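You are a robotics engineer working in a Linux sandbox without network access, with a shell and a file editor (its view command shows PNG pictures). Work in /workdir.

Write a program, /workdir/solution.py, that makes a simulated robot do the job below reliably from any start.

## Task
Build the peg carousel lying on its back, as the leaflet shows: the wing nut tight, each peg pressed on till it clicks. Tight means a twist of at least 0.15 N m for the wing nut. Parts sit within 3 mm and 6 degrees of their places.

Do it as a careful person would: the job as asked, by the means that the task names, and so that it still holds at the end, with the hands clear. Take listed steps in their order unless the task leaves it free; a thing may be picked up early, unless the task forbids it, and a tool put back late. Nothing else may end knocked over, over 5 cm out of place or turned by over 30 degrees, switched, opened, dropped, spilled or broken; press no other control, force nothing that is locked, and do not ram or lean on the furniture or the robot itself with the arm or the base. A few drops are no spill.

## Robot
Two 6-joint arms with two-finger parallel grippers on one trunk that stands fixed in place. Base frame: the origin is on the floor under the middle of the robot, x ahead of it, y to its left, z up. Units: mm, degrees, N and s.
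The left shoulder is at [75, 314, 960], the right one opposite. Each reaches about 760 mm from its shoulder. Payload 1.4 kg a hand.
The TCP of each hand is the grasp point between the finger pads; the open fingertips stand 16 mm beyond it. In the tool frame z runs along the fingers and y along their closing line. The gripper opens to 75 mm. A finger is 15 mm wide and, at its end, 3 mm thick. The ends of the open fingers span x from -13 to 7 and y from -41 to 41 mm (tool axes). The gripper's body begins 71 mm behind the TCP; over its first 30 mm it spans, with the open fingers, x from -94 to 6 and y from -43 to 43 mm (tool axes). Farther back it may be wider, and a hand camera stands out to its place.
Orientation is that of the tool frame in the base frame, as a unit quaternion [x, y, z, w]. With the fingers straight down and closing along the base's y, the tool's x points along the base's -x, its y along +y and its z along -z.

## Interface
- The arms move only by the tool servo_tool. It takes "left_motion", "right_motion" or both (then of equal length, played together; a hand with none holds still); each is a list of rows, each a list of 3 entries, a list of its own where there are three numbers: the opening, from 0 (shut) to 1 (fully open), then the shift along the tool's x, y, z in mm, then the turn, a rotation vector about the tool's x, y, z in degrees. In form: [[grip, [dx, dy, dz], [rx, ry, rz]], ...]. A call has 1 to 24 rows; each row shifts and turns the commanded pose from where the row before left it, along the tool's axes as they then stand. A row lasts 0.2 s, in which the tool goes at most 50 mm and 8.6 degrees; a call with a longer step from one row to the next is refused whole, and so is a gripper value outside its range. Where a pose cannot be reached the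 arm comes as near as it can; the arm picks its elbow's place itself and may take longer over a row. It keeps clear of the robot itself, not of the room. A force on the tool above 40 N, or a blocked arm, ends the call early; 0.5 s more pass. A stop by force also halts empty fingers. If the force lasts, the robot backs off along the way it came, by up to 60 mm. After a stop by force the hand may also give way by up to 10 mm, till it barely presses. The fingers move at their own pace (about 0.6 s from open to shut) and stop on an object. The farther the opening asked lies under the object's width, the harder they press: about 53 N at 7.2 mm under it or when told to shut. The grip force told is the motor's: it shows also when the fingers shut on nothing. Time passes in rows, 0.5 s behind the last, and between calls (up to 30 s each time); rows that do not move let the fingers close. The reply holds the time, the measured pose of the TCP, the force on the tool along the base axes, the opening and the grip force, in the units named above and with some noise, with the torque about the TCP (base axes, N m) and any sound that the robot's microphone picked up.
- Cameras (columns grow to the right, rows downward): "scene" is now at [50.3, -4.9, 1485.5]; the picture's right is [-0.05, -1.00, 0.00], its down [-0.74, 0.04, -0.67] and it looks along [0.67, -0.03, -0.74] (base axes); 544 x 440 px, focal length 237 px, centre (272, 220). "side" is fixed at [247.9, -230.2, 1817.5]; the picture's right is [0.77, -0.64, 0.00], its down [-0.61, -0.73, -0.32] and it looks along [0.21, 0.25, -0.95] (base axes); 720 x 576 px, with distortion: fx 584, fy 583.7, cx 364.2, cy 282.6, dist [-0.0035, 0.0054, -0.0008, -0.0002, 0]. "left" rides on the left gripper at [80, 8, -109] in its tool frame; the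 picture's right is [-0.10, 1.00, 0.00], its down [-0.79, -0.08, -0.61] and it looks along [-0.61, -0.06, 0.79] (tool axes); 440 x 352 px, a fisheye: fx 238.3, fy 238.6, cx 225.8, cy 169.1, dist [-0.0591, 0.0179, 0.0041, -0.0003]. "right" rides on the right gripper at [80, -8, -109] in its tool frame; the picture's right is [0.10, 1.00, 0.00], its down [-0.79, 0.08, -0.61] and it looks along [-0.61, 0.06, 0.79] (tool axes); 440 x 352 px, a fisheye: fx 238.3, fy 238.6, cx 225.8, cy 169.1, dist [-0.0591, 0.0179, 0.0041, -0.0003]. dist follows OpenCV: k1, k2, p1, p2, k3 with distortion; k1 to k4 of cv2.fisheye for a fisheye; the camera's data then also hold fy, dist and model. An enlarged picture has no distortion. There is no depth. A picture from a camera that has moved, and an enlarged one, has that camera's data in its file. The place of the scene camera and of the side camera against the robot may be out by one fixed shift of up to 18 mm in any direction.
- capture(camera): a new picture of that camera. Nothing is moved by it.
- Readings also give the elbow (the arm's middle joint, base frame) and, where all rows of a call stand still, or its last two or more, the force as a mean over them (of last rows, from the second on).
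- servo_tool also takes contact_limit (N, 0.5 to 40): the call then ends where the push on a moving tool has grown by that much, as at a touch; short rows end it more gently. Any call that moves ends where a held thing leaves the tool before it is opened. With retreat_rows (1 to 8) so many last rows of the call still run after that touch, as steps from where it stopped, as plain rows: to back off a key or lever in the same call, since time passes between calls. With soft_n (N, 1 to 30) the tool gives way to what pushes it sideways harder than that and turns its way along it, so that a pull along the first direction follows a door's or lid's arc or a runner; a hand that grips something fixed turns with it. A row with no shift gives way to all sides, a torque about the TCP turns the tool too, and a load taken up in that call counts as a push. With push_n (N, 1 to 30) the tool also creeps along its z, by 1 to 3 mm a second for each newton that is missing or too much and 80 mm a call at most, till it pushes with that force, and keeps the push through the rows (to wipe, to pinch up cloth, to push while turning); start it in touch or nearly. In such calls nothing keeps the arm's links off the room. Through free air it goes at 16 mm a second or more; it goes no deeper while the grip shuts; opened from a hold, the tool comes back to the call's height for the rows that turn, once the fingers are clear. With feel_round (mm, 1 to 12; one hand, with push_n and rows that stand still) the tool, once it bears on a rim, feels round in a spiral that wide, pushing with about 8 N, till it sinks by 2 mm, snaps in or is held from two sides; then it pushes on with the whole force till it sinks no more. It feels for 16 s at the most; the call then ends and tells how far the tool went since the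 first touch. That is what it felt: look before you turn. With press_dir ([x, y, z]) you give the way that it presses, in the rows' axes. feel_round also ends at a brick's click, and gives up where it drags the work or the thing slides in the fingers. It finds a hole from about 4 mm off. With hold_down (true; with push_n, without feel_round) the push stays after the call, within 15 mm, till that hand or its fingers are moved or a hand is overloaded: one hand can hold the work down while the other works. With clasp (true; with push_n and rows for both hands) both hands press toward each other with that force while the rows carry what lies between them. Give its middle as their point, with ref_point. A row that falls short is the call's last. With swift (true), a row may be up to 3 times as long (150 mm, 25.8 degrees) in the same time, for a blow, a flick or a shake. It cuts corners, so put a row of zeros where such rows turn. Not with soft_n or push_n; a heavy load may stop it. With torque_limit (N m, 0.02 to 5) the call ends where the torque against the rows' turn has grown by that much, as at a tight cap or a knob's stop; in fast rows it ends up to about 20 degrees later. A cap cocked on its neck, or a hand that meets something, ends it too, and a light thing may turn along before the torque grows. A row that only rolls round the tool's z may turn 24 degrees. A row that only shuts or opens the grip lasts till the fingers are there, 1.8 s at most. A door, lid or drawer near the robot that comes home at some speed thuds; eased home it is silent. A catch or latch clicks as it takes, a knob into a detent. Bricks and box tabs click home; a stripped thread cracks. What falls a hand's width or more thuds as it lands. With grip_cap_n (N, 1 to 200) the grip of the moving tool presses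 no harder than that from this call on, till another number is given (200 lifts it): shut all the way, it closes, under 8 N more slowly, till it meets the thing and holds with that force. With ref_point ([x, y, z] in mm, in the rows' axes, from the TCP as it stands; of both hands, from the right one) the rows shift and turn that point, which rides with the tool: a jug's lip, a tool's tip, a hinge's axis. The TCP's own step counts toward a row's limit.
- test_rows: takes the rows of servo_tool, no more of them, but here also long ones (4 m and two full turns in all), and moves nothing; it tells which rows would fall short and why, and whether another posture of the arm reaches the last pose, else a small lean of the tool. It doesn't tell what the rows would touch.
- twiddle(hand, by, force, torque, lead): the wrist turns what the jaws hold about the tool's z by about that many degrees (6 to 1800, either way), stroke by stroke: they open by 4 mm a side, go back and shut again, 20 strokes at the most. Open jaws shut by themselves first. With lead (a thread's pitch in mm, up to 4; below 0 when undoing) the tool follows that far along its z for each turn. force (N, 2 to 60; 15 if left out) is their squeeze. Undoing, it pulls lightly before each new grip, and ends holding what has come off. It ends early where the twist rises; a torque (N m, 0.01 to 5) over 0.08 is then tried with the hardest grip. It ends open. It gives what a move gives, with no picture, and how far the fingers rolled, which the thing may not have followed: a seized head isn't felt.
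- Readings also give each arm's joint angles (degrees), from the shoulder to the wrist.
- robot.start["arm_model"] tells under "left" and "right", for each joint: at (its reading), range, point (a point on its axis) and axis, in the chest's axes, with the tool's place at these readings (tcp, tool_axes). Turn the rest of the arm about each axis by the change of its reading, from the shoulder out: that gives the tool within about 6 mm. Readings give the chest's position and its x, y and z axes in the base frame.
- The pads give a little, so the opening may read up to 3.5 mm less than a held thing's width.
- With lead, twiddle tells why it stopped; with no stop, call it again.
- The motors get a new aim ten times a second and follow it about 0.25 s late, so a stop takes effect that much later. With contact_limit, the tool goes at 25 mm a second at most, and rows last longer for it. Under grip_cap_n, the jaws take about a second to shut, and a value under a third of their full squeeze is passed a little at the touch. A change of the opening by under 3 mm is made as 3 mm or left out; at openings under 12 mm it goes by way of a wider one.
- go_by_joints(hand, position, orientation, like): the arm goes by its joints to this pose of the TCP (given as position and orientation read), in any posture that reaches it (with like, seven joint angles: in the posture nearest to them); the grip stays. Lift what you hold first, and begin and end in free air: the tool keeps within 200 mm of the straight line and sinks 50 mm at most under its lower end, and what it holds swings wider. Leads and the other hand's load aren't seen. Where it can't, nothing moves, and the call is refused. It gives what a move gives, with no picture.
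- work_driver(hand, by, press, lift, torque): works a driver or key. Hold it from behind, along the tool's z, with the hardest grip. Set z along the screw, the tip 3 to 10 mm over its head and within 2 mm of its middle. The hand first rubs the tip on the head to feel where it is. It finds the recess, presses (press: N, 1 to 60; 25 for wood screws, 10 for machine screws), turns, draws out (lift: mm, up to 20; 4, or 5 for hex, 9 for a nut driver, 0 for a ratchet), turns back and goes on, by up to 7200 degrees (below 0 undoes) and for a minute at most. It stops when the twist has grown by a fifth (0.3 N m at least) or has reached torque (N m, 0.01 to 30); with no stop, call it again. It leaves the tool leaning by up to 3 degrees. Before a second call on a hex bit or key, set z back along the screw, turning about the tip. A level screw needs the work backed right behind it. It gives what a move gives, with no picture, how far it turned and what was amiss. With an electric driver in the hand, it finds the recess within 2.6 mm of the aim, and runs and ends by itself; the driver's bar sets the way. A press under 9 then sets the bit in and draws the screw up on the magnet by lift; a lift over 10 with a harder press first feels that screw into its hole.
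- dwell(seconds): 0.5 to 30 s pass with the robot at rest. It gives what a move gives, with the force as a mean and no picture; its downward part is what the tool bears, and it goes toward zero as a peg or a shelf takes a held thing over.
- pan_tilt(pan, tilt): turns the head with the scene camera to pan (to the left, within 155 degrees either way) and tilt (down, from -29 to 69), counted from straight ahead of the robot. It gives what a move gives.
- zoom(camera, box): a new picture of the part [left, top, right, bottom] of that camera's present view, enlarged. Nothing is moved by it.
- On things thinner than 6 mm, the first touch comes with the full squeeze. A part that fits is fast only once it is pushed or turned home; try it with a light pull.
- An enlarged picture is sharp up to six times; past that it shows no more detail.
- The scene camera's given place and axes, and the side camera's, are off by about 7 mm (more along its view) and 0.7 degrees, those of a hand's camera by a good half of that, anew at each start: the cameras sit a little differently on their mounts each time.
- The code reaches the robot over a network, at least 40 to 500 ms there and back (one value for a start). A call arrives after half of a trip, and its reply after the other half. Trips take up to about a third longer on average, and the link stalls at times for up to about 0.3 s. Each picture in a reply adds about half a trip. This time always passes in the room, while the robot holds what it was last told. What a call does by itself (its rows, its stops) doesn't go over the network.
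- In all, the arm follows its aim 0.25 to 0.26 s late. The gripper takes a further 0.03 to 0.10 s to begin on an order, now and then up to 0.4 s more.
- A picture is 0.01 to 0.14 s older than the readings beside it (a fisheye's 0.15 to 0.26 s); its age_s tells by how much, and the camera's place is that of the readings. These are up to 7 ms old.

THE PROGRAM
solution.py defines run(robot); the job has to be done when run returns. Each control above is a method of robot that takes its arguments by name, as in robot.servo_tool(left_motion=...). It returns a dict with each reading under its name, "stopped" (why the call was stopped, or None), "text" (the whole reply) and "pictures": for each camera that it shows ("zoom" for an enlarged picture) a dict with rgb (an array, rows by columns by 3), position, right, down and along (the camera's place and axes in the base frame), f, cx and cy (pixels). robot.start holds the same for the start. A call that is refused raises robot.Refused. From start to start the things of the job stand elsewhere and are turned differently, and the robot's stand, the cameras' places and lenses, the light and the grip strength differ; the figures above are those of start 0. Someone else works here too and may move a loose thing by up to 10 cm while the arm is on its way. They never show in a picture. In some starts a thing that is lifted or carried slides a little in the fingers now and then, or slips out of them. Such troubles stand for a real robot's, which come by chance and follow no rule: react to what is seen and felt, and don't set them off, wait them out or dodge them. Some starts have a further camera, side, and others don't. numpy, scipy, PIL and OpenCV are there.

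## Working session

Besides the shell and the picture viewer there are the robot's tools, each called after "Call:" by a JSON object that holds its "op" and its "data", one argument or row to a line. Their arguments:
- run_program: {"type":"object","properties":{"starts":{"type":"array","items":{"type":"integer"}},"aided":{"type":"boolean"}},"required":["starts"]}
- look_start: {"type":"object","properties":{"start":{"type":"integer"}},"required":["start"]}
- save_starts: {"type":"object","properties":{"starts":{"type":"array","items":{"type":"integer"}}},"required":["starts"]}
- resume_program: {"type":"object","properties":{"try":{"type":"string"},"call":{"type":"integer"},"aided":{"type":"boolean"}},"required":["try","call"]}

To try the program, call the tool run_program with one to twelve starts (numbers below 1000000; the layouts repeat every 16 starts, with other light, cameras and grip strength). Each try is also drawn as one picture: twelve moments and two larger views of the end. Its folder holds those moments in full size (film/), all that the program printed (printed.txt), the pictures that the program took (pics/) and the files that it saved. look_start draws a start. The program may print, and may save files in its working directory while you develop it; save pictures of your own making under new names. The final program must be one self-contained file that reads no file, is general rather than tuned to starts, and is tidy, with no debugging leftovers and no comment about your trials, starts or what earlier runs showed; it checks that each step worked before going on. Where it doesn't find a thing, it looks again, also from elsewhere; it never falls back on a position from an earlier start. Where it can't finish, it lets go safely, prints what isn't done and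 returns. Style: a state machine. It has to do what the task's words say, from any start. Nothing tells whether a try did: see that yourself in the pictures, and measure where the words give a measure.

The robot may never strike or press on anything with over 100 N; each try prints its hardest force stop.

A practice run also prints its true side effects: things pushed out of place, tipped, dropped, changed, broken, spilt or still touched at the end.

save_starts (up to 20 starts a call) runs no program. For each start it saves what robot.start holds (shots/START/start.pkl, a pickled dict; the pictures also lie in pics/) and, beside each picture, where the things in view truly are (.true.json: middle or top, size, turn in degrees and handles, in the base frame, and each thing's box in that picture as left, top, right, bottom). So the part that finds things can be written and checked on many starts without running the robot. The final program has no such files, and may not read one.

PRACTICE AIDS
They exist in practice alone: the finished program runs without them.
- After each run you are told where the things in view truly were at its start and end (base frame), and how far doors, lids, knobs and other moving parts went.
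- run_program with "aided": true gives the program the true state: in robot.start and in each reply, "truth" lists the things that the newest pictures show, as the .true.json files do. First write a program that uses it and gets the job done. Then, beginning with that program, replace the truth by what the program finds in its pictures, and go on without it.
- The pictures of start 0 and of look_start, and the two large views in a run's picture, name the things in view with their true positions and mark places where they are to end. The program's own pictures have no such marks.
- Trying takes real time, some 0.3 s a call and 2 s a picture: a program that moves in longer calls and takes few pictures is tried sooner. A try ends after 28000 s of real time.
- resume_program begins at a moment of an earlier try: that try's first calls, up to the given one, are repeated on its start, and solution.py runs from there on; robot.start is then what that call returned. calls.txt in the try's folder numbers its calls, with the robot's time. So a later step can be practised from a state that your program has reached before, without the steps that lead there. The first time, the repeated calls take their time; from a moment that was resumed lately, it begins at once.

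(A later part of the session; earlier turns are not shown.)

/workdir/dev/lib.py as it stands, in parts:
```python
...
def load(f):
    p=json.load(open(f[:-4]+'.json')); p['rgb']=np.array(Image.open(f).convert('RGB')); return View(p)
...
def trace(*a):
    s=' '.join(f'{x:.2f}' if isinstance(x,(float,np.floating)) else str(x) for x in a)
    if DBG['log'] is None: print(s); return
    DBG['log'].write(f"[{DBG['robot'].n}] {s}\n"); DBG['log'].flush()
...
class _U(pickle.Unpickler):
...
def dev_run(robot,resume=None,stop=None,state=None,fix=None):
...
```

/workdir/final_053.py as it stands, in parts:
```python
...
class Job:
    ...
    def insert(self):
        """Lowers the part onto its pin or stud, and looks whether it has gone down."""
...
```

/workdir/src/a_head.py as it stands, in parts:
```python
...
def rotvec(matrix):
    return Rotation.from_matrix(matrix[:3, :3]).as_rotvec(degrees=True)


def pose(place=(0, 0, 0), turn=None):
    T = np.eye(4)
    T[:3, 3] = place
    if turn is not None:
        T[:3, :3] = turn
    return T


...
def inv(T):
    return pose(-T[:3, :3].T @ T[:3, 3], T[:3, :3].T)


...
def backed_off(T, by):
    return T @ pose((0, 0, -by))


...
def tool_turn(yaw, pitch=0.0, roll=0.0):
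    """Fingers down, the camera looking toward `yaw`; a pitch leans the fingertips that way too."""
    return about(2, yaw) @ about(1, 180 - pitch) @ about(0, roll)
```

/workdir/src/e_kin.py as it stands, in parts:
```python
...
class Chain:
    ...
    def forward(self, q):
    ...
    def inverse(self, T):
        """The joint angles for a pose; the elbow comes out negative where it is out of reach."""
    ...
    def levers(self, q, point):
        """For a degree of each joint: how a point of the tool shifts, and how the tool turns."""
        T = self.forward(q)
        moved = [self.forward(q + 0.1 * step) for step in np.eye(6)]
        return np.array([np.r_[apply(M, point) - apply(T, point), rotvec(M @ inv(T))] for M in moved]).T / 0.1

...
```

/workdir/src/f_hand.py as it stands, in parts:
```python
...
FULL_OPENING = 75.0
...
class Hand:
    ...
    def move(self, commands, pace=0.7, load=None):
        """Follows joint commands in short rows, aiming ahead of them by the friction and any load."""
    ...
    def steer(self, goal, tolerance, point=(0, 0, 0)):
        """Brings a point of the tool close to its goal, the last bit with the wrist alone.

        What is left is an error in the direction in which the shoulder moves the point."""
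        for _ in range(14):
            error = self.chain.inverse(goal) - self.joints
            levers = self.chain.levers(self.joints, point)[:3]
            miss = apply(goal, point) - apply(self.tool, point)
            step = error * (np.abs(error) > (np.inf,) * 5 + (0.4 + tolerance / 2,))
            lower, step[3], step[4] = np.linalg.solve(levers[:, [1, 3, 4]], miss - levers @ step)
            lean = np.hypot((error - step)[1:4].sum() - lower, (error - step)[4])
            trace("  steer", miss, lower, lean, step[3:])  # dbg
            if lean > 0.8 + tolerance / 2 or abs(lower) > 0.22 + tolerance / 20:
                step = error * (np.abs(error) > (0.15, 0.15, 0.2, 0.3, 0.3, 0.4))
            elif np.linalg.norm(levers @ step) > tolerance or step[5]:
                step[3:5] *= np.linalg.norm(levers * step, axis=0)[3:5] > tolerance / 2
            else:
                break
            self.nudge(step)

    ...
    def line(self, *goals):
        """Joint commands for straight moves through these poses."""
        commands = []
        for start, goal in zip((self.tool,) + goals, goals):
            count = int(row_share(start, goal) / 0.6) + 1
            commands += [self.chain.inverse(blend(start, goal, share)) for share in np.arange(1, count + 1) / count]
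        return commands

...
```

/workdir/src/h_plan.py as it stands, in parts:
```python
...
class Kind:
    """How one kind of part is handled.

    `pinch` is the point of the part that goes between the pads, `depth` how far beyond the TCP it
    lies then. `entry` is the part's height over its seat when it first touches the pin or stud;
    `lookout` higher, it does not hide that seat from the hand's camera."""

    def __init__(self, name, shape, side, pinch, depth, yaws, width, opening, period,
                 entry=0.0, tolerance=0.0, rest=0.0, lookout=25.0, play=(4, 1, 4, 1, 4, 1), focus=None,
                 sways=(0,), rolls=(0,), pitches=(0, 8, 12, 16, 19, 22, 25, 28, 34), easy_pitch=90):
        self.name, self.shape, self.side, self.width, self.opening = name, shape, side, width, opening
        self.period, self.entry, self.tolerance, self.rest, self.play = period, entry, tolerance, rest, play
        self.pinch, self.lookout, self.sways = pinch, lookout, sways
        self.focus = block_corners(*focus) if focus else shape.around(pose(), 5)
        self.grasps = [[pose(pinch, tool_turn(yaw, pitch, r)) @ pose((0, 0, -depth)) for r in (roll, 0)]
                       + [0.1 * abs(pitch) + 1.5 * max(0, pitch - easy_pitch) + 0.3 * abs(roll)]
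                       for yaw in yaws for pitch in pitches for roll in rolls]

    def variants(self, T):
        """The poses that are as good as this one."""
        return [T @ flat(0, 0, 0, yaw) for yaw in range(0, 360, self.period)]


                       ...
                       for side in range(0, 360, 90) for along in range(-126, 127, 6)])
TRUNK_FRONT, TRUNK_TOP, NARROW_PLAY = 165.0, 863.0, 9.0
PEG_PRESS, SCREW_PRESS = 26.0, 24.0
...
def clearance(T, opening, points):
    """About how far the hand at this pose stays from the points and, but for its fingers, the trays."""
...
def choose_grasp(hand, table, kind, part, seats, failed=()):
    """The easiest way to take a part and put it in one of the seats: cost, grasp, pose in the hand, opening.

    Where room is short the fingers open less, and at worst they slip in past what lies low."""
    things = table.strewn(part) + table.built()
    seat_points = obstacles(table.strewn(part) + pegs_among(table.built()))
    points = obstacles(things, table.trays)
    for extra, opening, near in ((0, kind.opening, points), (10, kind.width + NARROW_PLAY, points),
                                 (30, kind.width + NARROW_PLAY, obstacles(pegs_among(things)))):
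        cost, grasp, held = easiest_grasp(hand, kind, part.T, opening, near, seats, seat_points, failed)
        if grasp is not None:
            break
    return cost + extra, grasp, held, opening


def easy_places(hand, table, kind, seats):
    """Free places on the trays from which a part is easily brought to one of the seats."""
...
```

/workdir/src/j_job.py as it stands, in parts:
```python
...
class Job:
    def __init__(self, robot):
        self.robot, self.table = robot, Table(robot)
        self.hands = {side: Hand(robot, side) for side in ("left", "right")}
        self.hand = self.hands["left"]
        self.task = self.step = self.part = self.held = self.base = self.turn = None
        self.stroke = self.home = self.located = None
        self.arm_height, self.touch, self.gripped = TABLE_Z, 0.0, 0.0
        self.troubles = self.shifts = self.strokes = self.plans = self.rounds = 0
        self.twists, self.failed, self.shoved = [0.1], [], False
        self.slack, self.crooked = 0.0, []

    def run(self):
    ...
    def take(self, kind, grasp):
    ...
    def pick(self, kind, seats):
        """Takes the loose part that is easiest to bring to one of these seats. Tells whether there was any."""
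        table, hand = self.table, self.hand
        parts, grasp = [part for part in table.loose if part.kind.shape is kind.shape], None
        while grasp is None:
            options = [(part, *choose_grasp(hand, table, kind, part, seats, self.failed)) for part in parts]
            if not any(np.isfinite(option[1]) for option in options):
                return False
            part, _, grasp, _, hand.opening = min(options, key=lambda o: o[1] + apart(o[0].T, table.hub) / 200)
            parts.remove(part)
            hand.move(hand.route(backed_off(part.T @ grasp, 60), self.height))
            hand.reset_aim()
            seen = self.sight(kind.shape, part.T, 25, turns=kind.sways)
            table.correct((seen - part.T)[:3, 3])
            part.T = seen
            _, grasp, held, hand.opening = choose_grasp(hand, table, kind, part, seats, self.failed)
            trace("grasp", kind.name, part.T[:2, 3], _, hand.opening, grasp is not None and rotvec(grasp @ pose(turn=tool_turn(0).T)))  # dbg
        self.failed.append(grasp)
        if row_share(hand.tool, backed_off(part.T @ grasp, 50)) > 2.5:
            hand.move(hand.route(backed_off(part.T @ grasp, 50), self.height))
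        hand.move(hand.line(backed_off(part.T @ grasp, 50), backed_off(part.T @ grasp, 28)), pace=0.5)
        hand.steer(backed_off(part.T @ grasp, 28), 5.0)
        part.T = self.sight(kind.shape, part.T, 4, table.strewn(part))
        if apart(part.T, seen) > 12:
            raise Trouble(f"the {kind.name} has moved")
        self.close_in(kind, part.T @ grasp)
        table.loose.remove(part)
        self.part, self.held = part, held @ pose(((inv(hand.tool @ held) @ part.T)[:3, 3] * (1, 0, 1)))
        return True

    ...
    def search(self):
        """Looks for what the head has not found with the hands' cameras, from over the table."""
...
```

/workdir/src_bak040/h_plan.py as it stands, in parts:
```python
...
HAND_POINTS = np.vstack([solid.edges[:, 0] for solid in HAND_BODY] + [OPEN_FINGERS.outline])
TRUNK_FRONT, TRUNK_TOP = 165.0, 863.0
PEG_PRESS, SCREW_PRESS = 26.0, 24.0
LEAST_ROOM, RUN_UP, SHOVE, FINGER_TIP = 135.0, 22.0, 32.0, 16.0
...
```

```bash
cd /workdir && cat runs/0[3-5]*/printed.txt | grep -v -E "^real|carousel is built|^\[|^\{" | cut -c1-110 | sort | uniq -c | sort -rn | head -50
```

```text
     34 fetch: a part is not where it was seen before
     26 align: an arm is not where it was seen before
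     20 survey: the hub is not to be seen
     13 fetch: no arm is to be had
     10 press: stopped in row 3 (right hand): the arm was blocked; the commanded pose is now the measured one
      9 shift_hub: a part is not where it was seen before
      9 lift_off: the arm will not go down
      8 align: the arm will not line up
      7 screw: a part is not where it was seen before
      7 lift_off: the peg will not go down
      7 align: the peg will not line up
      7 Not done: peg, peg, peg, peg, peg, peg
      6 straighten: an arm is not where it was seen before
      5 look_down: an arm is not where it was seen before
      5 locate: a part is not where it was seen before
      4 fetch: no peg is to be had
      3 release: the arm is not to be seen on its seat
      3 look_down: the arm is not to be seen in the fingers
      3 fetch: the fingers have missed the arm
      3 Not done: arm, arm, disc, wing nut, peg, peg, peg, peg, peg, peg, tightening the wing nut
      2 shift_hub: the hub is out of reach
      2 look_down: the disc is not to be seen in the fingers
      2 Not done: arm, disc, wing nut, peg, peg, peg, peg, peg, peg, tightening the wing nut
      2 Not done: arm, arm, arm, arm, disc, wing nut, peg, peg, peg, peg, peg, peg, tightening the wing nut
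      1 wing nut [42]
      1 wing nut [34]
      1 skip 0 0 -100 1000
      1 shift_hub: stopped in row 5 (left hand): the held thing left the tool; the commanded pose is now the measured 
      1 screw: it found no way there; nothing moved
      1 right_width: 11.0
      1 right_torque: [0.06, 0.03, 0.0]
      1 right_position: [289.0, 25.5, 835.9]
      1 right_orientation: [0.96, -0.279, 0.022, -0.015]
      1 right_mean force: [0.08, -1.23, -2.73]
      1 right_joint angles: [62.1, 32.4, 0.0, 96.8, 48.7, 92.1, -85.5]
      1 right_grip_force: 55.6
      1 right_force: [-0.8, -1.2, -2.6]
      1 right_elbow: [136.2, -157.0, 1183.1]
      1 rearrange: no arm is to be had
      1 reach_nut: a part is not where it was seen before
      1 put_back: stopped in row 6 (right hand): the force on the tool passed its limit at 40 N (the readings are from
      1 press: the peg's seat is not to be seen
      1 press: stopped in row 1 (right hand): the arm was blocked; the commanded pose is now the measured one
      1 peg [42, 24, 25, 6, 26, 20]
      1 peg [30, 25, 27, 22, 319]
      1 look_down: the hub is not where it was seen before
      1 left_width: 74.4
      1 left_torque: [0.04, -0.01, -0.01]
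      1 left_position: [188.7, 482.4, 940.7]
      1 left_orientation: [-0.46, 0.888, 0.001, 0.0]
```

```bash
cd /workdir && cat > solution.py <<'E'
def run(robot):
    s=robot.start
    print({k:v for k,v in s.items() if k in('clock','left_position','left_force','left_width','left_joint angles')})
    r=robot.capture(camera='left')
    print([ (t['centre'],t['tilt']) for t in r['truth'] if t['name']=='carousel arm' and t['centre'][1]>150])
E
```

```text
(no output)
```

Call:
{"op": "resume_program", "data": {
  "try": "053_start180",
  "call": 286,
  "aided": true
}}

```text
start 180: the program ran to its end; ended at 425 s after 1 calls; force stops 0; side effects: none; picture: runs/057_start180/film.png
truly, at the start (base frame, mm): carousel hub middle [621.0, -77.0, 761.0], turned -98.0 degrees; carousel arm middle [417.0, 230.0, 758.0], turned -90.0 degrees; carousel arm middle [460.0, 230.0, 758.0], turned -90.0 degrees; carousel arm middle [503.0, 230.0, 758.0], turned -90.0 degrees; carousel arm middle [546.0, 230.0, 758.0], turned -90.0 degrees; carousel arm middle [589.0, 230.0, 758.0], turned -90.0 degrees; carousel arm middle [632.0, 230.0, 758.0], turned -90.0 degrees; locking disc middle [600.0, -320.0, 749.0], turned -90.0 degrees; swivel peg middle [440.0, -295.0, 781.0], turned -90.0 degrees; swivel peg middle [440.0, -370.0, 781.0], turned -90.0 degrees; swivel peg middle [440.0, -445.0, 781.0], turned -90.0 degrees; swivel peg middle [510.0, -295.0, 781.0], turned -90.0 degrees; swivel peg middle [510.0, -370.0, 781.0], turned -90.0 degrees; swivel peg middle [510.0, -445.0, 781.0], turned -90.0 degrees; wing nut middle [600.0, -425.0, 755.0], turned -90.0 degrees; arm tray middle [525.0, 230.0, 746.0], turned -90.0 degrees
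truly, at the end (base frame, mm): carousel hub middle [427.0, -16.0, 761.0], turned 34.0 degrees; carousel arm middle [509.0, -79.0, 754.0], turned -29.0 degrees; carousel arm middle [386.0, -15.0, 754.0], turned 151.0 degrees; carousel arm middle [445.0, 22.0, 754.0], turned 91.0 degrees; carousel arm middle [506.0, -10.0, 754.0], turned 31.0 degrees; carousel arm middle [452.0, -116.0, 754.0], turned -86.0 degrees; carousel arm middle [636.0, 229.0, 758.0], turned -90.0 degrees; locking disc middle [600.0, -320.0, 749.0], turned -90.0 degrees; swivel peg middle [440.0, -295.0, 781.0], turned -90.0 degrees; swivel peg middle [440.0, -370.0, 781.0], turned -90.0 degrees; swivel peg middle [440.0, -445.0, 781.0], turned -90.0 degrees; swivel peg middle [510.0, -295.0, 781.0], turned -90.0 degrees; swivel peg middle [510.0, -370.0, 781.0], turned -90.0 degrees; swivel peg middle [510.0, -445.0, 781.0], turned -90.0 degrees; wing nut middle [600.0, -425.0, 755.0], turned -90.0 degrees; arm tray middle [525.0, 230.0, 746.0], turned -90.0 degrees
{'clock': 425.2, 'left_position': [633.7, 246.2, 751.8], 'left_force': [5.5, -0.6, 0.5], 'left_width': 29.9, 'left_joint angles': [10.4, 82.2, 0.0, 23.7, 62.6, 92.5, -80.1]}
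[([636.0, 229.0, 758.0], 0)]
```

Call:
{"op": "resume_program", "data": {
  "try": "053_start180",
  "call": 285,
  "aided": true
}}

```text
start 180: the program ran to its end; ended at 424 s after 1 calls; force stops 0; side effects: none; picture: runs/058_start180/film.png
truly, at the start (base frame, mm): carousel hub middle [621.0, -77.0, 761.0], turned -98.0 degrees; carousel arm middle [417.0, 230.0, 758.0], turned -90.0 degrees; carousel arm middle [460.0, 230.0, 758.0], turned -90.0 degrees; carousel arm middle [503.0, 230.0, 758.0], turned -90.0 degrees; carousel arm middle [546.0, 230.0, 758.0], turned -90.0 degrees; carousel arm middle [589.0, 230.0, 758.0], turned -90.0 degrees; carousel arm middle [632.0, 230.0, 758.0], turned -90.0 degrees; locking disc middle [600.0, -320.0, 749.0], turned -90.0 degrees; swivel peg middle [440.0, -295.0, 781.0], turned -90.0 degrees; swivel peg middle [440.0, -370.0, 781.0], turned -90.0 degrees; swivel peg middle [440.0, -445.0, 781.0], turned -90.0 degrees; swivel peg middle [510.0, -295.0, 781.0], turned -90.0 degrees; swivel peg middle [510.0, -370.0, 781.0], turned -90.0 degrees; swivel peg middle [510.0, -445.0, 781.0], turned -90.0 degrees; wing nut middle [600.0, -425.0, 755.0], turned -90.0 degrees; arm tray middle [525.0, 230.0, 746.0], turned -90.0 degrees
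truly, at the end (base frame, mm): carousel hub middle [427.0, -16.0, 761.0], turned 34.0 degrees; carousel arm middle [509.0, -79.0, 754.0], turned -29.0 degrees; carousel arm middle [386.0, -15.0, 754.0], turned 151.0 degrees; carousel arm middle [445.0, 22.0, 754.0], turned 91.0 degrees; carousel arm middle [506.0, -10.0, 754.0], turned 31.0 degrees; carousel arm middle [452.0, -116.0, 754.0], turned -86.0 degrees; carousel arm middle [633.0, 230.0, 758.0], turned -90.0 degrees; locking disc middle [600.0, -320.0, 749.0], turned -90.0 degrees; swivel peg middle [440.0, -295.0, 781.0], turned -90.0 degrees; swivel peg middle [440.0, -370.0, 781.0], turned -90.0 degrees; swivel peg middle [440.0, -445.0, 781.0], turned -90.0 degrees; swivel peg middle [510.0, -295.0, 781.0], turned -90.0 degrees; swivel peg middle [510.0, -370.0, 781.0], turned -90.0 degrees; swivel peg middle [510.0, -445.0, 781.0], turned -90.0 degrees; wing nut middle [600.0, -425.0, 755.0], turned -90.0 degrees; arm tray middle [525.0, 230.0, 746.0], turned -90.0 degrees
{'clock': 423.6, 'left_position': [631.2, 246.1, 770.7], 'left_force': [2.8, 0.0, 0.4], 'left_width': 29.9, 'left_joint angles': [10.4, 75.3, 0.0, 33.6, 58.4, 92.5, -79.8]}
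[([633.0, 230.0, 758.0], 0)]
```

Call:
{"op": "resume_program", "data": {
  "try": "053_start180",
  "call": 287,
  "aided": true
}}

```text
start 180: the program ran to its end; ended at 427 s after 1 calls; force stops 0; side effects: none; picture: runs/059_start180/film.png
truly, at the start (base frame, mm): carousel hub middle [621.0, -77.0, 761.0], turned -98.0 degrees; carousel arm middle [417.0, 230.0, 758.0], turned -90.0 degrees; carousel arm middle [460.0, 230.0, 758.0], turned -90.0 degrees; carousel arm middle [503.0, 230.0, 758.0], turned -90.0 degrees; carousel arm middle [546.0, 230.0, 758.0], turned -90.0 degrees; carousel arm middle [589.0, 230.0, 758.0], turned -90.0 degrees; carousel arm middle [632.0, 230.0, 758.0], turned -90.0 degrees; locking disc middle [600.0, -320.0, 749.0], turned -90.0 degrees; swivel peg middle [440.0, -295.0, 781.0], turned -90.0 degrees; swivel peg middle [440.0, -370.0, 781.0], turned -90.0 degrees; swivel peg middle [440.0, -445.0, 781.0], turned -90.0 degrees; swivel peg middle [510.0, -295.0, 781.0], turned -90.0 degrees; swivel peg middle [510.0, -370.0, 781.0], turned -90.0 degrees; swivel peg middle [510.0, -445.0, 781.0], turned -90.0 degrees; wing nut middle [600.0, -425.0, 755.0], turned -90.0 degrees; arm tray middle [525.0, 230.0, 746.0], turned -90.0 degrees
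truly, at the end (base frame, mm): carousel hub middle [427.0, -16.0, 761.0], turned 34.0 degrees; carousel arm middle [509.0, -79.0, 754.0], turned -29.0 degrees; carousel arm middle [386.0, -15.0, 754.0], turned 151.0 degrees; carousel arm middle [445.0, 22.0, 754.0], turned 91.0 degrees; carousel arm middle [506.0, -10.0, 754.0], turned 31.0 degrees; carousel arm middle [452.0, -116.0, 754.0], turned -86.0 degrees; carousel arm middle [619.0, 230.0, 751.0], turned -92.0 degrees; locking disc middle [600.0, -320.0, 749.0], turned -90.0 degrees; swivel peg middle [440.0, -295.0, 781.0], turned -90.0 degrees; swivel peg middle [440.0, -370.0, 781.0], turned -90.0 degrees; swivel peg middle [440.0, -445.0, 781.0], turned -90.0 degrees; swivel peg middle [510.0, -295.0, 781.0], turned -90.0 degrees; swivel peg middle [510.0, -370.0, 781.0], turned -90.0 degrees; swivel peg middle [510.0, -445.0, 781.0], turned -90.0 degrees; wing nut middle [600.0, -425.0, 755.0], turned -90.0 degrees; arm tray middle [525.0, 230.0, 746.0], turned -90.0 degrees
{'clock': 426.4, 'left_position': [640.6, 243.6, 764.9], 'left_force': [-6.9, 1.7, 1.1], 'left_width': 29.9, 'left_joint angles': [10.5, 78.8, 0.0, 28.0, 59.2, 92.5, -80.1]}
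[([619.0, 230.0, 751.0], 90)]
```

```bash
cd /workdir && cp final_053.py solution.py; cat src/e_kin.py; cat > /tmp/q.py <<'E'
import sys,glob,pickle; sys.path.insert(0,'/workdir/dev')
import lib; from lib import *
d='/workdir/runs/054_start180'
job,name=lib._U(open(d+'/ck_0289.pkl','rb')).load()
for n,side,j,a,F,M,w,z in pickle.load(open(d+'/calls.pkl','rb')):
    if 290<=n<=307:
        h=job.hands[side]; print(n,h.nominal.forward(j)[:3,3],'aim',h.nominal.forward(a)[:3,3],j,a-j)
print(h.band)
E
python /tmp/q.py
```

```text
# ---------------------------------------------------------------------------------------------
# Kinematics. Joints: swing, shoulder, elbow, wrist pitch, wrist yaw, roll
# ---------------------------------------------------------------------------------------------
SHOULDER_Z, SHOULDER_OUT, UPPER_ARM, FOREARM, WRIST_LINK = 960.0, 20.0, 263.9, 252.3, 74.0
WRIST_TO_TCP = np.array([44.1, 0.0, 166.3])
JOINT_LOW = np.array([-140.0, -88.0, 9.0, -74.2, -88.0, -118.0])
JOINT_HIGH = np.array([140.0, 118.0, 161.0, 101.7, 88.0, 118.0])
WORKING_POSTURE = np.array([0.0, 47.5, 64.0, 68.5, 0.0, 0.0])


class Chain:
    """An arm whose joints read short by `zero`. At the working posture the TCP's place reads true even so."""

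    def __init__(self, shoulder, zero=np.zeros(6)):
        self.base, self.zero = np.array([shoulder[0], shoulder[1], SHOULDER_Z]), zero
        self.base = self.base + (self.forward(WORKING_POSTURE - zero) - self.forward(WORKING_POSTURE))[:3, 3]

    def forward(self, q):
        q = q + self.zero
        a = np.radians(np.cumsum(q[1:4]))
        links = np.array([UPPER_ARM, FOREARM, WRIST_LINK])
        swing = about(2, q[0])
        R = swing @ about(1, q[1:4].sum()) @ about(0, q[4]) @ about(2, q[5])
        wrist = self.base + swing @ (SHOULDER_OUT + links @ np.sin(a), 0, links @ np.cos(a))
        return pose(wrist + R @ WRIST_TO_TCP, R)

    def inverse(self, T):
        """The joint angles for a pose; the elbow comes out negative where it is out of reach."""
        x, y, z = T[:3, 3] - T[:3, :3] @ WRIST_TO_TCP - self.base
        swing = np.degrees(np.arctan2(y, x))
        R = about(2, -swing) @ T[:3, :3]
        pitch = np.arctan2(R[0, 2], R[2, 2]) % (2 * np.pi)
        out = np.hypot(x, y) - SHOULDER_OUT - WRIST_LINK * np.sin(pitch)
        up = z - WRIST_LINK * np.cos(pitch)
        cosine = (out ** 2 + up ** 2 - UPPER_ARM ** 2 - FOREARM ** 2) / (2 * UPPER_ARM * FOREARM)
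        elbow = np.arccos(max(cosine, -1)) if cosine <= 1 else -np.arccosh(cosine)
        shoulder = np.arctan2(out, up) - np.arctan2(FOREARM * np.sin(elbow), UPPER_ARM + FOREARM * np.cos(elbow))
        return np.r_[swing, np.degrees([shoulder, elbow, pitch - shoulder - elbow,
                                        np.arcsin(np.clip(-R[1, 2], -1, 1)), np.arctan2(R[1, 0], R[1, 1])])] - self.zero

    def levers(self, q, point):
        """For a degree of each joint: how a point of the tool shifts, and how the tool turns."""
        T = self.forward(q)
        moved = [self.forward(q + 0.1 * step) for step in np.eye(6)]
        return np.array([np.r_[apply(M, point) - apply(T, point), rotvec(M @ inv(T))] for M in moved]).T / 0.1

    def margin(self, T, joints=slice(None)):
        """How many degrees the tightest joint has to spare at this pose."""
        q = self.inverse(T)
        return np.minimum(q - JOINT_LOW, JOINT_HIGH - q)[joints].min()

    def within_reach(self, T, margin=8.0):
        """The pose itself, or else the same place with the fingers leaning outward as far as needed."""
        outward = unit((T[:3, 3] - self.base) * (1, 1, 0))
        options = [pose(T[:3, 3], rot(np.cross(outward, UP) * lean) @ T[:3, :3]) for lean in range(0, 70, 3)]
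        return max(options, key=lambda option: min(self.margin(option, slice(1, 4)), margin))


def limited(q):
    """Joint angles within their ranges; an arm stretched too far draws in without sinking."""
    bend = max(0.0, JOINT_LOW[2] + 1 - q[2]) * np.array([0, -0.49, 1, -0.51, 0, 0])
    return np.clip(q + bend, JOINT_LOW + 1, JOINT_HIGH - 1)


290 [612.2 258.5 813.5] aim [613.2 256.3 815.5] [-7.1 60.7 37.9 66.8  5.7 79. ] [-0.2 -0.4  0.5 -0.6  0.  -0.1]
293 [620.8 251.8 781.7] aim [625.  250.  785.1] [-7.6 67.1 32.6 66.5  5.8 79.4] [-0.1 -0.1 -0.4 -0.4  0.1  0.4]
295 [636.7 248.1 779.9] aim [631.6 247.7 772.4] [-7.7 71.5 24.6 68.5  5.8 79.7] [-0.1  0.1  1.3 -0.3  0.1  0.1]
296 [636.2 249.1 778.8] aim [630.7 248.9 773. ] [-7.7 71.5 24.8 68.4  5.8 79.8] [-0.1  0.   1.   0.1  0.1 -0. ]
297 [635.7 248.9 778.6] aim [631.4 248.1 773.4] [-7.7 71.4 25.1 68.3  5.7 79.8] [-0.1  0.1  0.8  0.   0.1 -0. ]
298 [630.6 249.6 769.1] aim [631.3 249.5 772.4] [-7.7 72.  25.8 68.2  5.6 79.8] [ 0.  -0.4  0.   0.1  0.1  0. ]
299 [630.6 250.7 769.4] aim [631.8 249.4 772.8] [-7.6 71.6 26.5 67.8  5.6 79.7] [-0.1 -0.  -0.7  0.5  0.   0.1]
300 [630.1 249.8 769.5] aim [631.6 248.5 772.3] [-7.7 71.7 26.3 68.   5.6 79.8] [-0.1 -0.1 -0.4  0.2 -0.  -0.1]
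301 [629.8 247.7 769. ] aim [629.9 247.8 769.2] [-7.7 71.7 26.2 68.1  6.3 79.8] [ 0.  -0.1  0.1 -0.1 -0.   0. ]
302 [631.6 249.  769.9] aim [632.  248.6 772.5] [-7.7 72.2 25.2 68.5  5.9 79.8] [-0.  -0.6  0.7 -0.4  0.   0. ]
303 [633.2 247.6 761.3] aim [636.5 245.5 758.4] [-7.8 75.  21.4 70.1  5.8 79.7] [-0.2  0.3  0.2 -1.3  0.  -0. ]
304 [633.8 247.5 756.3] aim [636.5 245.5 758.4] [-7.9 75.9 20.7 70.   5.8 79.7] [-0.1 -0.6  1.  -1.3  0.1  0. ]
305 [638.2 246.  759.9] aim [635.7 245.6 756.5] [-7.8 76.2 19.4 70.   6.3 79.7] [-0.1 -0.3  1.2 -0.6  0.  -0. ]
306 [636.2 245.4 760. ] aim [636.7 245.4 759.5] [-7.7 75.8 20.1 70.1  6.8 79.7] [-0.1  0.4 -0.6  0.3 -0.2 -0. ]
307 [636.9 245.1 760.8] aim [636.7 245.4 759.5] [-7.8 76.  19.5 70.4  6.7 79.8] [-0.   0.2 -0.1 -0.  -0.1 -0.1]
[[0.3 1.4 1.  1.1 0.9 0.6]
 [0.6 1.7 0.5 1.2 1.1 0.7]]
```

```bash
cd /workdir && cat > /tmp/q.py <<'E'
import sys,glob,pickle,re; sys.path.insert(0,'/workdir/dev')
import numpy as np
np.set_printoptions(precision=1,suppress=True,linewidth=200)
rows=[]
for d in sorted(glob.glob('/workdir/runs/0[3-5]*')):
    try: L=open(d+'/log.txt').read().split('\n'); C={c[0]:c for c in pickle.load(open(d+'/calls.pkl','rb'))}
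    except Exception as e: continue
    g=None
    for i,l in enumerate(L):
        m=re.match(r'\[(\d+)\] grasp (arm|peg|disc|wing nut) (.*)',l)
        if m: g=(m.group(2),m.group(3),i)
        m=re.match(r'\[(\d+)\] width (.*)',l)
        if m and g:
            n=int(m.group(1))
            if n in C:
                st=[x for x in L[g[2]:i] if 'steer' in x]
                miss=np.array([np.fromstring(re.search(r'steer \[(.*?)\]',x).group(1),sep=' ') for x in st])
                rows.append((d.split('/')[-1],g[0],C[n][2][2],m.group(2),len(st),np.abs(miss[1:]).max(0) if len(miss)>1 else None,g[1]))
            g=None
A=[r for r in rows if r[1]=='arm']
print(len(A),np.histogram([r[2] for r in A],[0,15,20,25,30,35,45,60,200]))
for r in sorted(A,key=lambda r:r[2])[:40]: print(r[0],int(r[0].split('start')[1])%16,'%.1f'%r[2],*r[3:])
for k in('peg','disc','wing nut'):
    B=[r for r in rows if r[1]==k]; print(k,np.histogram([r[2] for r in B],[0,15,20,25,30,35,45,60,200])[0])
E
python /tmp/q.py
```

```text
586 (array([  0,   1,   6,   7,  27,  79,  60, 406]), array([  0,  15,  20,  25,  30,  35,  45,  60, 200]))
054_start180 4 19.5 12.90 13 [5.2 3.1 7.8] [638.4 273.9] 14.88 29 [18.  -7.9  1.3]
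042_start116 4 21.5 13.00 7 [3.3 2.5 1.2] [638.7 267.8] 17.35 29 [18.  -7.9  1.3]
042_start100 4 22.4 13.20 8 [7.2 1.4 8.7] [637.9 275.1] 14.77 29 [18.  -7.9  1.3]
037_start68 4 23.7 13.30 11 [5.9 3.3 6.6] [640.3 273.6] 11.89 [18.  -7.9  1.3]
045_start132 4 23.9 13.20 7 [4.9 2.2 1.7] [638.7 274. ] 15.54 29 [18.  -7.9  1.3]
032_start21 5 24.6 13.30 3 [0.8 0.4 3.3] [624.1 311.5] 4.93 [12. -0.  0.]
037_start73 9 25.0 13.20 4 [0.7 1.5 0.7] [621.3 255.3] 12.18 [18. -0.  0.]
032_start21 5 26.3 13.00 7 [2.3 1.1 3.4] [579.3 308.8] 2.75 [  0. -16.   0.]
050_start148 4 27.7 12.90 9 [2.3 2.7 2.9] [638.1 274. ] 15.78 29 [ 17.9 -11.9   1.9]
033_start51 3 28.6 13.20 2 [0.4 1.1 2.4] [590.4 410. ] 3.63 [  6.  -12.    0.6]
037_start64 0 28.6 13.00 4 [0.5 1.4 2.6] [593.7 369.6] 4.06 [ 6.  -8.   0.4]
051_start159 15 29.1 12.90 5 [3.5 3.2 5.6] [574.5 219. ] 6.72 29 [ 6. -0.  0.]
039_start95 15 29.6 12.90 5 [0.6 1.9 2.3] [573.8 219. ] 3.92 [ 6. -0.  0.]
033_start53 5 29.9 13.20 16 [2.1 2.3 4.2] [633.6 304.1] 4.45 [12.  -8.   0.8]
040_start89 9 30.0 13.00 3 [0.9 1.  0.8] [548.2 247.7] 3.60 [0. 0. 0.]
037_start79 15 30.5 13.30 4 [1.4 0.8 2.1] [574.1 220.6] 1.84 [ 6. -0.  0.]
045_start121 9 30.7 13.00 6 [3.1 2.3 2.1] [619.6 276.6] 12.32 29 [18. -0.  0.]
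040_start89 9 30.9 13.00 7 [2.3 2.5 1.8] [619.8 277. ] 8.08 [18. -0.  0.]
040_start76 12 31.0 12.90 11 [6.3 2.2 4.6] [560.2 369.1] 1.27 [ 0. -8.  0.]
032_start16 0 31.1 13.00 4 [1.6 1.5 2.1] [612.7 370.3] 3.49 [ 6. -0.  0.]
050_start153 9 31.3 13.00 5 [6.  1.  5.6] [617.3 277. ] 11.40 29 [18. -0.  0.]
042_start115 3 31.8 13.00 4 [2.3 0.7 4.1] [588.7 411.1] 3.00 29 [  6.  -12.    0.6]
037_start67 3 32.2 13.10 5 [2.8 1.3 2.6] [587.7 412.4] 3.00 [  6.  -12.    0.6]
033_start50 2 32.3 13.00 3 [0.7 0.9 2.1] [572.  266.7] 1.80 [ 6. -0.  0.]
032_start19 3 32.6 13.30 7 [3.1 1.3 7.7] [598.8 412.8] 4.53 [  6.  -12.    0.6]
032_start18 2 32.8 13.20 4 [1.3 1.6 2.8] [577.6 266.9] 2.17 [ 6. -0.  0.]
045_start128 0 32.9 13.00 6 [1.9 1.5 0.8] [593.7 368.9] 1.80 29 [ 6. -0.  0.]
042_start112 0 33.4 13.00 3 [0.6 0.2 2. ] [592.4 370.5] 1.80 29 [ 6. -0.  0.]
037_start68 4 33.4 13.30 6 [2.3 1.1 6.6] [555.4 275.3] 3.85 [  0. -28.   0.]
051_start156 12 33.5 13.00 9 [3.  2.8 3.4] [561.3 368.7] 6.31 29 [ 6. -0.  0.]
039_start86 6 33.5 13.20 4 [1.6 1.9 1.9] [600.2 284.9] 5.68 [ 6.  -8.   0.4]
051_start160 0 33.9 13.20 6 [3.5 1.4 3.8] [593.2 370.8] 2.49 29 [ 6. -0.  0.]
039_start85 5 33.9 13.20 7 [3.5 1.4 7.3] [632.5 304.9] 4.53 [12.  -8.   0.8]
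050_start148 4 34.0 13.00 6 [3.  1.8 6.2] [551.8 274.5] 3.58 29 [  0. -28.   0.]
050_start147 3 34.1 13.00 5 [2.  1.3 1.5] [588.2 411.2] 1.80 29 [ 6. -0.  0.]
051_start147 3 34.3 13.00 4 [1.5 1.5 1.6] [588.2 411. ] 1.80 29 [ 6. -0.  0.]
040_start92 12 34.3 13.30 4 [3.  1.1 1.7] [559.6 368.6] 1.97 [ 6. -0.  0.]
033_start54 6 34.3 13.00 6 [2.7 1.1 2.3] [634.2 241.5] 6.39 [18. -0.  0.]
045_start132 4 34.5 13.20 4 [1.5 1.5 1. ] [551.8 274.3] 3.24 29 [  0. -28.   0.]
054_start180 4 34.8 12.90 6 [1.8 1.5 1. ] [551.4 274.4] 3.32 29 [  0. -28.   0.]
peg [  0   0   0   0   2  14  42 446]
disc [ 1  0  0  5 48 15 16  7]
wing nut [ 0  0  0  1 38 19 12 21]
```

```bash
cd /workdir && cat src/c_parts.py; cat tools/ed.py; cat tools/sw.sh
```

```text
# ---------------------------------------------------------------------------------------------
# The parts of the kit, each with its origin at the bottom of its bore or stud, and the fingers
# ---------------------------------------------------------------------------------------------
TABLE_Z, TRAY_Z = 740.0, 744.0
PIN_RADIUS, PIN_TOP, CENTRE_STUD_TOP = 21.0, 15.8, 43.9
ARM_LENGTH, ARM_STUD, ARM_UNDERSIDE, ARM_TOP, ARM_STUD_TOP = 105.0, 96.0, 4.1, 17.4, 28.0
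ARM_EYE, DISC_TOP, NUT_TOP, PEG_TOP = 7.5, 10.0, 22.0, 74.0
HOOK_YAW = 30.0
HOOK_WIRE = np.array([(x, 0, 3) for x in range(46, 73, 2)] + [(92, 0, 3) + 20 * heading(a) for a in range(-180, 50, 6)])
SLOT_ORDER = (60, 0, 300, 240, 180, 120)


def hub_shape():
    solids = [lathe([(40.9, 0), (40.9, 3.35)], TEAL, sides=72),
              lathe([(3.9, 3.35), (3.9, 42.6), (2.8, CENTRE_STUD_TOP)], TEAL)]
    wall = [(x, side * (x * np.tan(np.pi / 6) - gap / np.cos(np.pi / 6)), z)
            for z, inner, gap in ((3.35, 30.7, 7.57), (13.7, 30.7, 7.57), (PIN_TOP, 31.0, 8.97))
            for x in (inner, 38.15) for side in (-1, 1)]
    for yaw in SLOT_ORDER:
        solids.append(lathe([(3.35, 3.35), (3.35, 14.5), (2.2, PIN_TOP)], TEAL,
                            at=heading(yaw)[:2] * PIN_RADIUS))
        solids.append(Solid(apply(flat(0, 0, 0, yaw + 30), wall), TEAL))
    hook = heading(HOOK_YAW)
    return Shape(solids, mute=[rod(38 * hook + 3 * UP, 72 * hook + 3 * UP, 3.3, HIDDEN)])


def arm_shape():
    def block(x0, x1, z0, z1, half):
        return slab([(x0, z0), (x1, z0), (x0, z1), (x1, z1)], half, WHITE)

    return Shape([block(2.7, ARM_LENGTH, ARM_UNDERSIDE, ARM_TOP, 6.92),
                  lathe([(ARM_EYE, ARM_UNDERSIDE), (ARM_EYE, ARM_TOP)], WHITE, sides=36),
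                  block(22.4, 33.55, 0, ARM_UNDERSIDE, 5.95),
                  block(88.9, 104.3, 0, ARM_UNDERSIDE, 5.95)],
                 rims=[rim(3.82, ARM_TOP)],
                 mute=[lathe([(3.5, ARM_TOP), (3.5, 26.9), (2.3, ARM_STUD_TOP)], WHITE, at=(ARM_STUD, 0))])


def disc_shape():
    return Shape([lathe([(26.9, 0), (28, 1.3), (28, 8.6), (26.9, DISC_TOP)], YELLOW, sides=60)],
                 rims=[rim(6.0, DISC_TOP, 1.0)])


def nut_shape():
    wing = [(6.0, 0.6), (21.0, 9.8), (21.1, NUT_TOP), (13.0, NUT_TOP), (6.0, 11.9)]
    return Shape([lathe([(8.95, 0), (8.95, 11.5)], TEAL, sides=32)]
                 + [slab([(side * x, z) for x, z in wing], 2.53, TEAL) for side in (-1, 1)],
                 rims=[rim(4.4, 11.5)])


def peg_shape():
    leg = [(9.15, 13.35), (6.6, 13.35), (1.75, 41.5), (6.75, 41.5)]
    jaw = [(1.75, 41.5), (6.75, 41.5), (5.6, 67.9), (3.05, PEG_TOP), (0.05, 70.85), (0.05, 57.0)]
    solids = [lathe([(7.5, 0), (7.5, 12.5)], PINK, sides=32)]
    solids += [slab([(side * x, z) for x, z in outline], 6.1, PINK)
               for outline in (leg, jaw) for side in (-1, 1)]
    return Shape(solids, mute=[rod((0, -6.4, 42), (0, 6.4, 42), 3.2, HIDDEN),
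                               lathe([(7.4, 12), (7.4, 15), (6, 18)], HIDDEN)])


def finger_shape(side, colour, margin=0.0):
    """One finger in the tool frame, with its pad at y = 0."""
    sections = [(15.95 + margin, 6.4, -6.6, 0.0, 2.55), (-11.5, 7.2, -28.0, 0.4, 7.0),
                (-49.15, 6.9, -61.7, 3.0, 23.1), (-66.0, 6.8, -74.5, 3.0, 26.1)]
    return [Solid([(x, side * y, z) for z, front, back, inner, outer in pair
                   for x in (front + margin, back - margin) for y in (inner - margin, outer + margin)], colour)
            for pair in zip(sections, sections[1:])]


HUB, ARM, DISC, NUT, PEG = hub_shape(), arm_shape(), disc_shape(), nut_shape(), peg_shape()
FINGERS = {side: Shape(finger_shape(side, HIDDEN, 1.0)) for side in (-1, 1)}
PALM = Shape([slab([(8, -59), (8, -120), (-94, -120), (-94, -59)], 70, HIDDEN, spacing=50)])
OPEN_FINGERS = Shape([Solid(solid.corners + (0, side * 37.5, 0), BLACK)
                      for side in (-1, 1) for solid in finger_shape(side, BLACK)], mute=PALM.solids)


def sub(f,a,b,n=1):
    s=open(f).read(); assert s.count(a)>=1,(f,a); open(f,'w').write(s.replace(a,b) if n==0 else s.replace(a,b,n))
def cut(f,a,b,new=''):
    s=open(f).read(); i=s.index(a); j=s.index(b,i) if b else len(s); open(f,'w').write(s[:i]+new+s[j:])
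for d in runs/$1_start*; do echo "== ${d: -3} slack $(grep -c 'STATE slacken' $d/log.txt) checks $(grep -c 'STATE check_arms' $d/log.txt) nudges $(grep -c ' nudge ' $d/log.txt) | $(grep SWING $d/log.txt | tail -1 | cut -d'|' -f2) | $(grep swings $d/log.txt | tail -1)"; grep TROUBLE $d/log.txt | cut -c1-100; done
```

```bash
cd /workdir && python - <<'E'
import sys; sys.path.insert(0,'tools'); from ed import *
sub('src/e_kin.py','''    def margin(self, T, joints=slice(None)):''','''    def reaching(self, q, place):
        """These joint angles, with shoulder and wrist alone turned so that the TCP comes to this place."""
        for _ in range(3):
            miss = place - self.forward(q)[:3, 3]
            q = q + np.linalg.solve(self.levers(q, (0, 0, 0))[:3, FINE_JOINTS], miss) @ np.eye(6)[FINE_JOINTS]
        return q

    def short_of(self, T, distance):
        """The pose backed off from T with the elbow kept, whose moving makes an outstretched arm swing wide."""
        return self.forward(self.reaching(self.inverse(T), backed_off(T, distance)[:3, 3]))

    def margin(self, T, joints=slice(None)):''')
sub('src/e_kin.py','''WORKING_POSTURE = np.array([0.0, 47.5, 64.0, 68.5, 0.0, 0.0])
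''','''WORKING_POSTURE = np.array([0.0, 47.5, 64.0, 68.5, 0.0, 0.0])
FINE_JOINTS = [1, 3, 4]
''')
sub('src/f_hand.py','levers[:, [1, 3, 4]]','levers[:, FINE_JOINTS]')
sub('src/j_job.py','''        hand = self.hand
        hand.move(hand.line(backed_off(grasp, 15)), pace=0.2)
        hand.steer(backed_off(grasp, 15), 2.0)
        hand.move(hand.line(grasp), pace=0.12)
        self.take(kind, grasp)
''','''        hand = self.hand
        hand.move(hand.line(hand.chain.short_of(grasp, 17)), pace=0.2)
        hand.steer(hand.chain.short_of(grasp, 17), 2.0)
        joints = hand.chain.reaching(hand.joints, grasp[:3, 3])
        hand.move([joints], pace=0.12)
        trace("descent", kind.name, hand.joints[2], (inv(grasp) @ hand.tool)[:3, 3], rotvec(inv(grasp) @ hand.tool), hand.joints - joints)  # dbg
        self.take(kind, hand.chain.forward(joints))
''')
sub('src/j_job.py','''        hand.move(hand.line(backed_off(part.T @ grasp, 50), backed_off(part.T @ grasp, 28)), pace=0.5)
        hand.steer(backed_off(part.T @ grasp, 28), 5.0)
''','''        near = hand.chain.short_of(part.T @ grasp, 28)
        hand.move(hand.line(backed_off(part.T @ grasp, 50), near), pace=0.5)
        hand.steer(near, 5.0)
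''')
sub('src/h_plan.py','''    `pinch` is the point of the part that goes between the pads, `depth` how far beyond the TCP it
    lies then. `entry` is the part's height over its seat when it first touches the pin or stud;
    `lookout` higher, it does not hide that seat from the hand's camera."""''','''    `pinch` is the point of the part that goes between the pads, `depth` how far beyond the TCP it
    lies then; a rolled hand goes in less deep, as one finger hangs lower. `entry` is the part's
    height over its seat when it first touches the pin or stud; `lookout` higher, it does not hide
    that seat from the hand's camera."""''')
sub('src/h_plan.py','''        self.grasps = [[pose(pinch, tool_turn(yaw, pitch, r)) @ pose((0, 0, -depth)) for r in (roll, 0)]
                       + [0.1''','''        self.grasps = [[backed_off(pose(pinch, tool_turn(yaw, pitch, r)), depth + max(0, abs(roll) - 6) / 4)
                        for r in (roll, 0)]
                       + [0.1''')
sub('src/h_plan.py','TRUNK_FRONT, TRUNK_TOP, NARROW_PLAY = 165.0, 863.0, 9.0','TRUNK_FRONT, TRUNK_TOP = 165.0, 863.0\nNARROW_PLAY, ROOMY_PLAY = 9.0, 22.0')
sub('src/h_plan.py','''    Where room is short the fingers open less, and at worst they slip in past what lies low."""''','''    The fingers open wide where they can, less where room is short, and at worst slip in past what lies low."""''')
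sub('src/h_plan.py','''        if grasp is not None:
            break
    return cost + extra, grasp, held, opening
''','''        if grasp is not None:
            roomy = np.clip(kind.width + ROOMY_PLAY, opening, FULL_OPENING)
            opening = roomy if clearance(part.T @ grasp, roomy, points) > 4 else opening
            break
    return cost + extra, grasp, held, opening
''')
E
grep -n "def backed_off" -A4 src/a_head.py; python tools/build.py
cat > solution.py <<'E'
import sys; sys.path.insert(0,'/workdir/dev')
from lib import *
def run(robot):
    dev_run(robot)
E
```

```text
64:def backed_off(T, by):
65-    return T @ pose((0, 0, -by))
66-
67-
68-def blend(A, B, share):
/workdir/final.py 2019 lines; long: []
undefined []
unused [] attrs []
```

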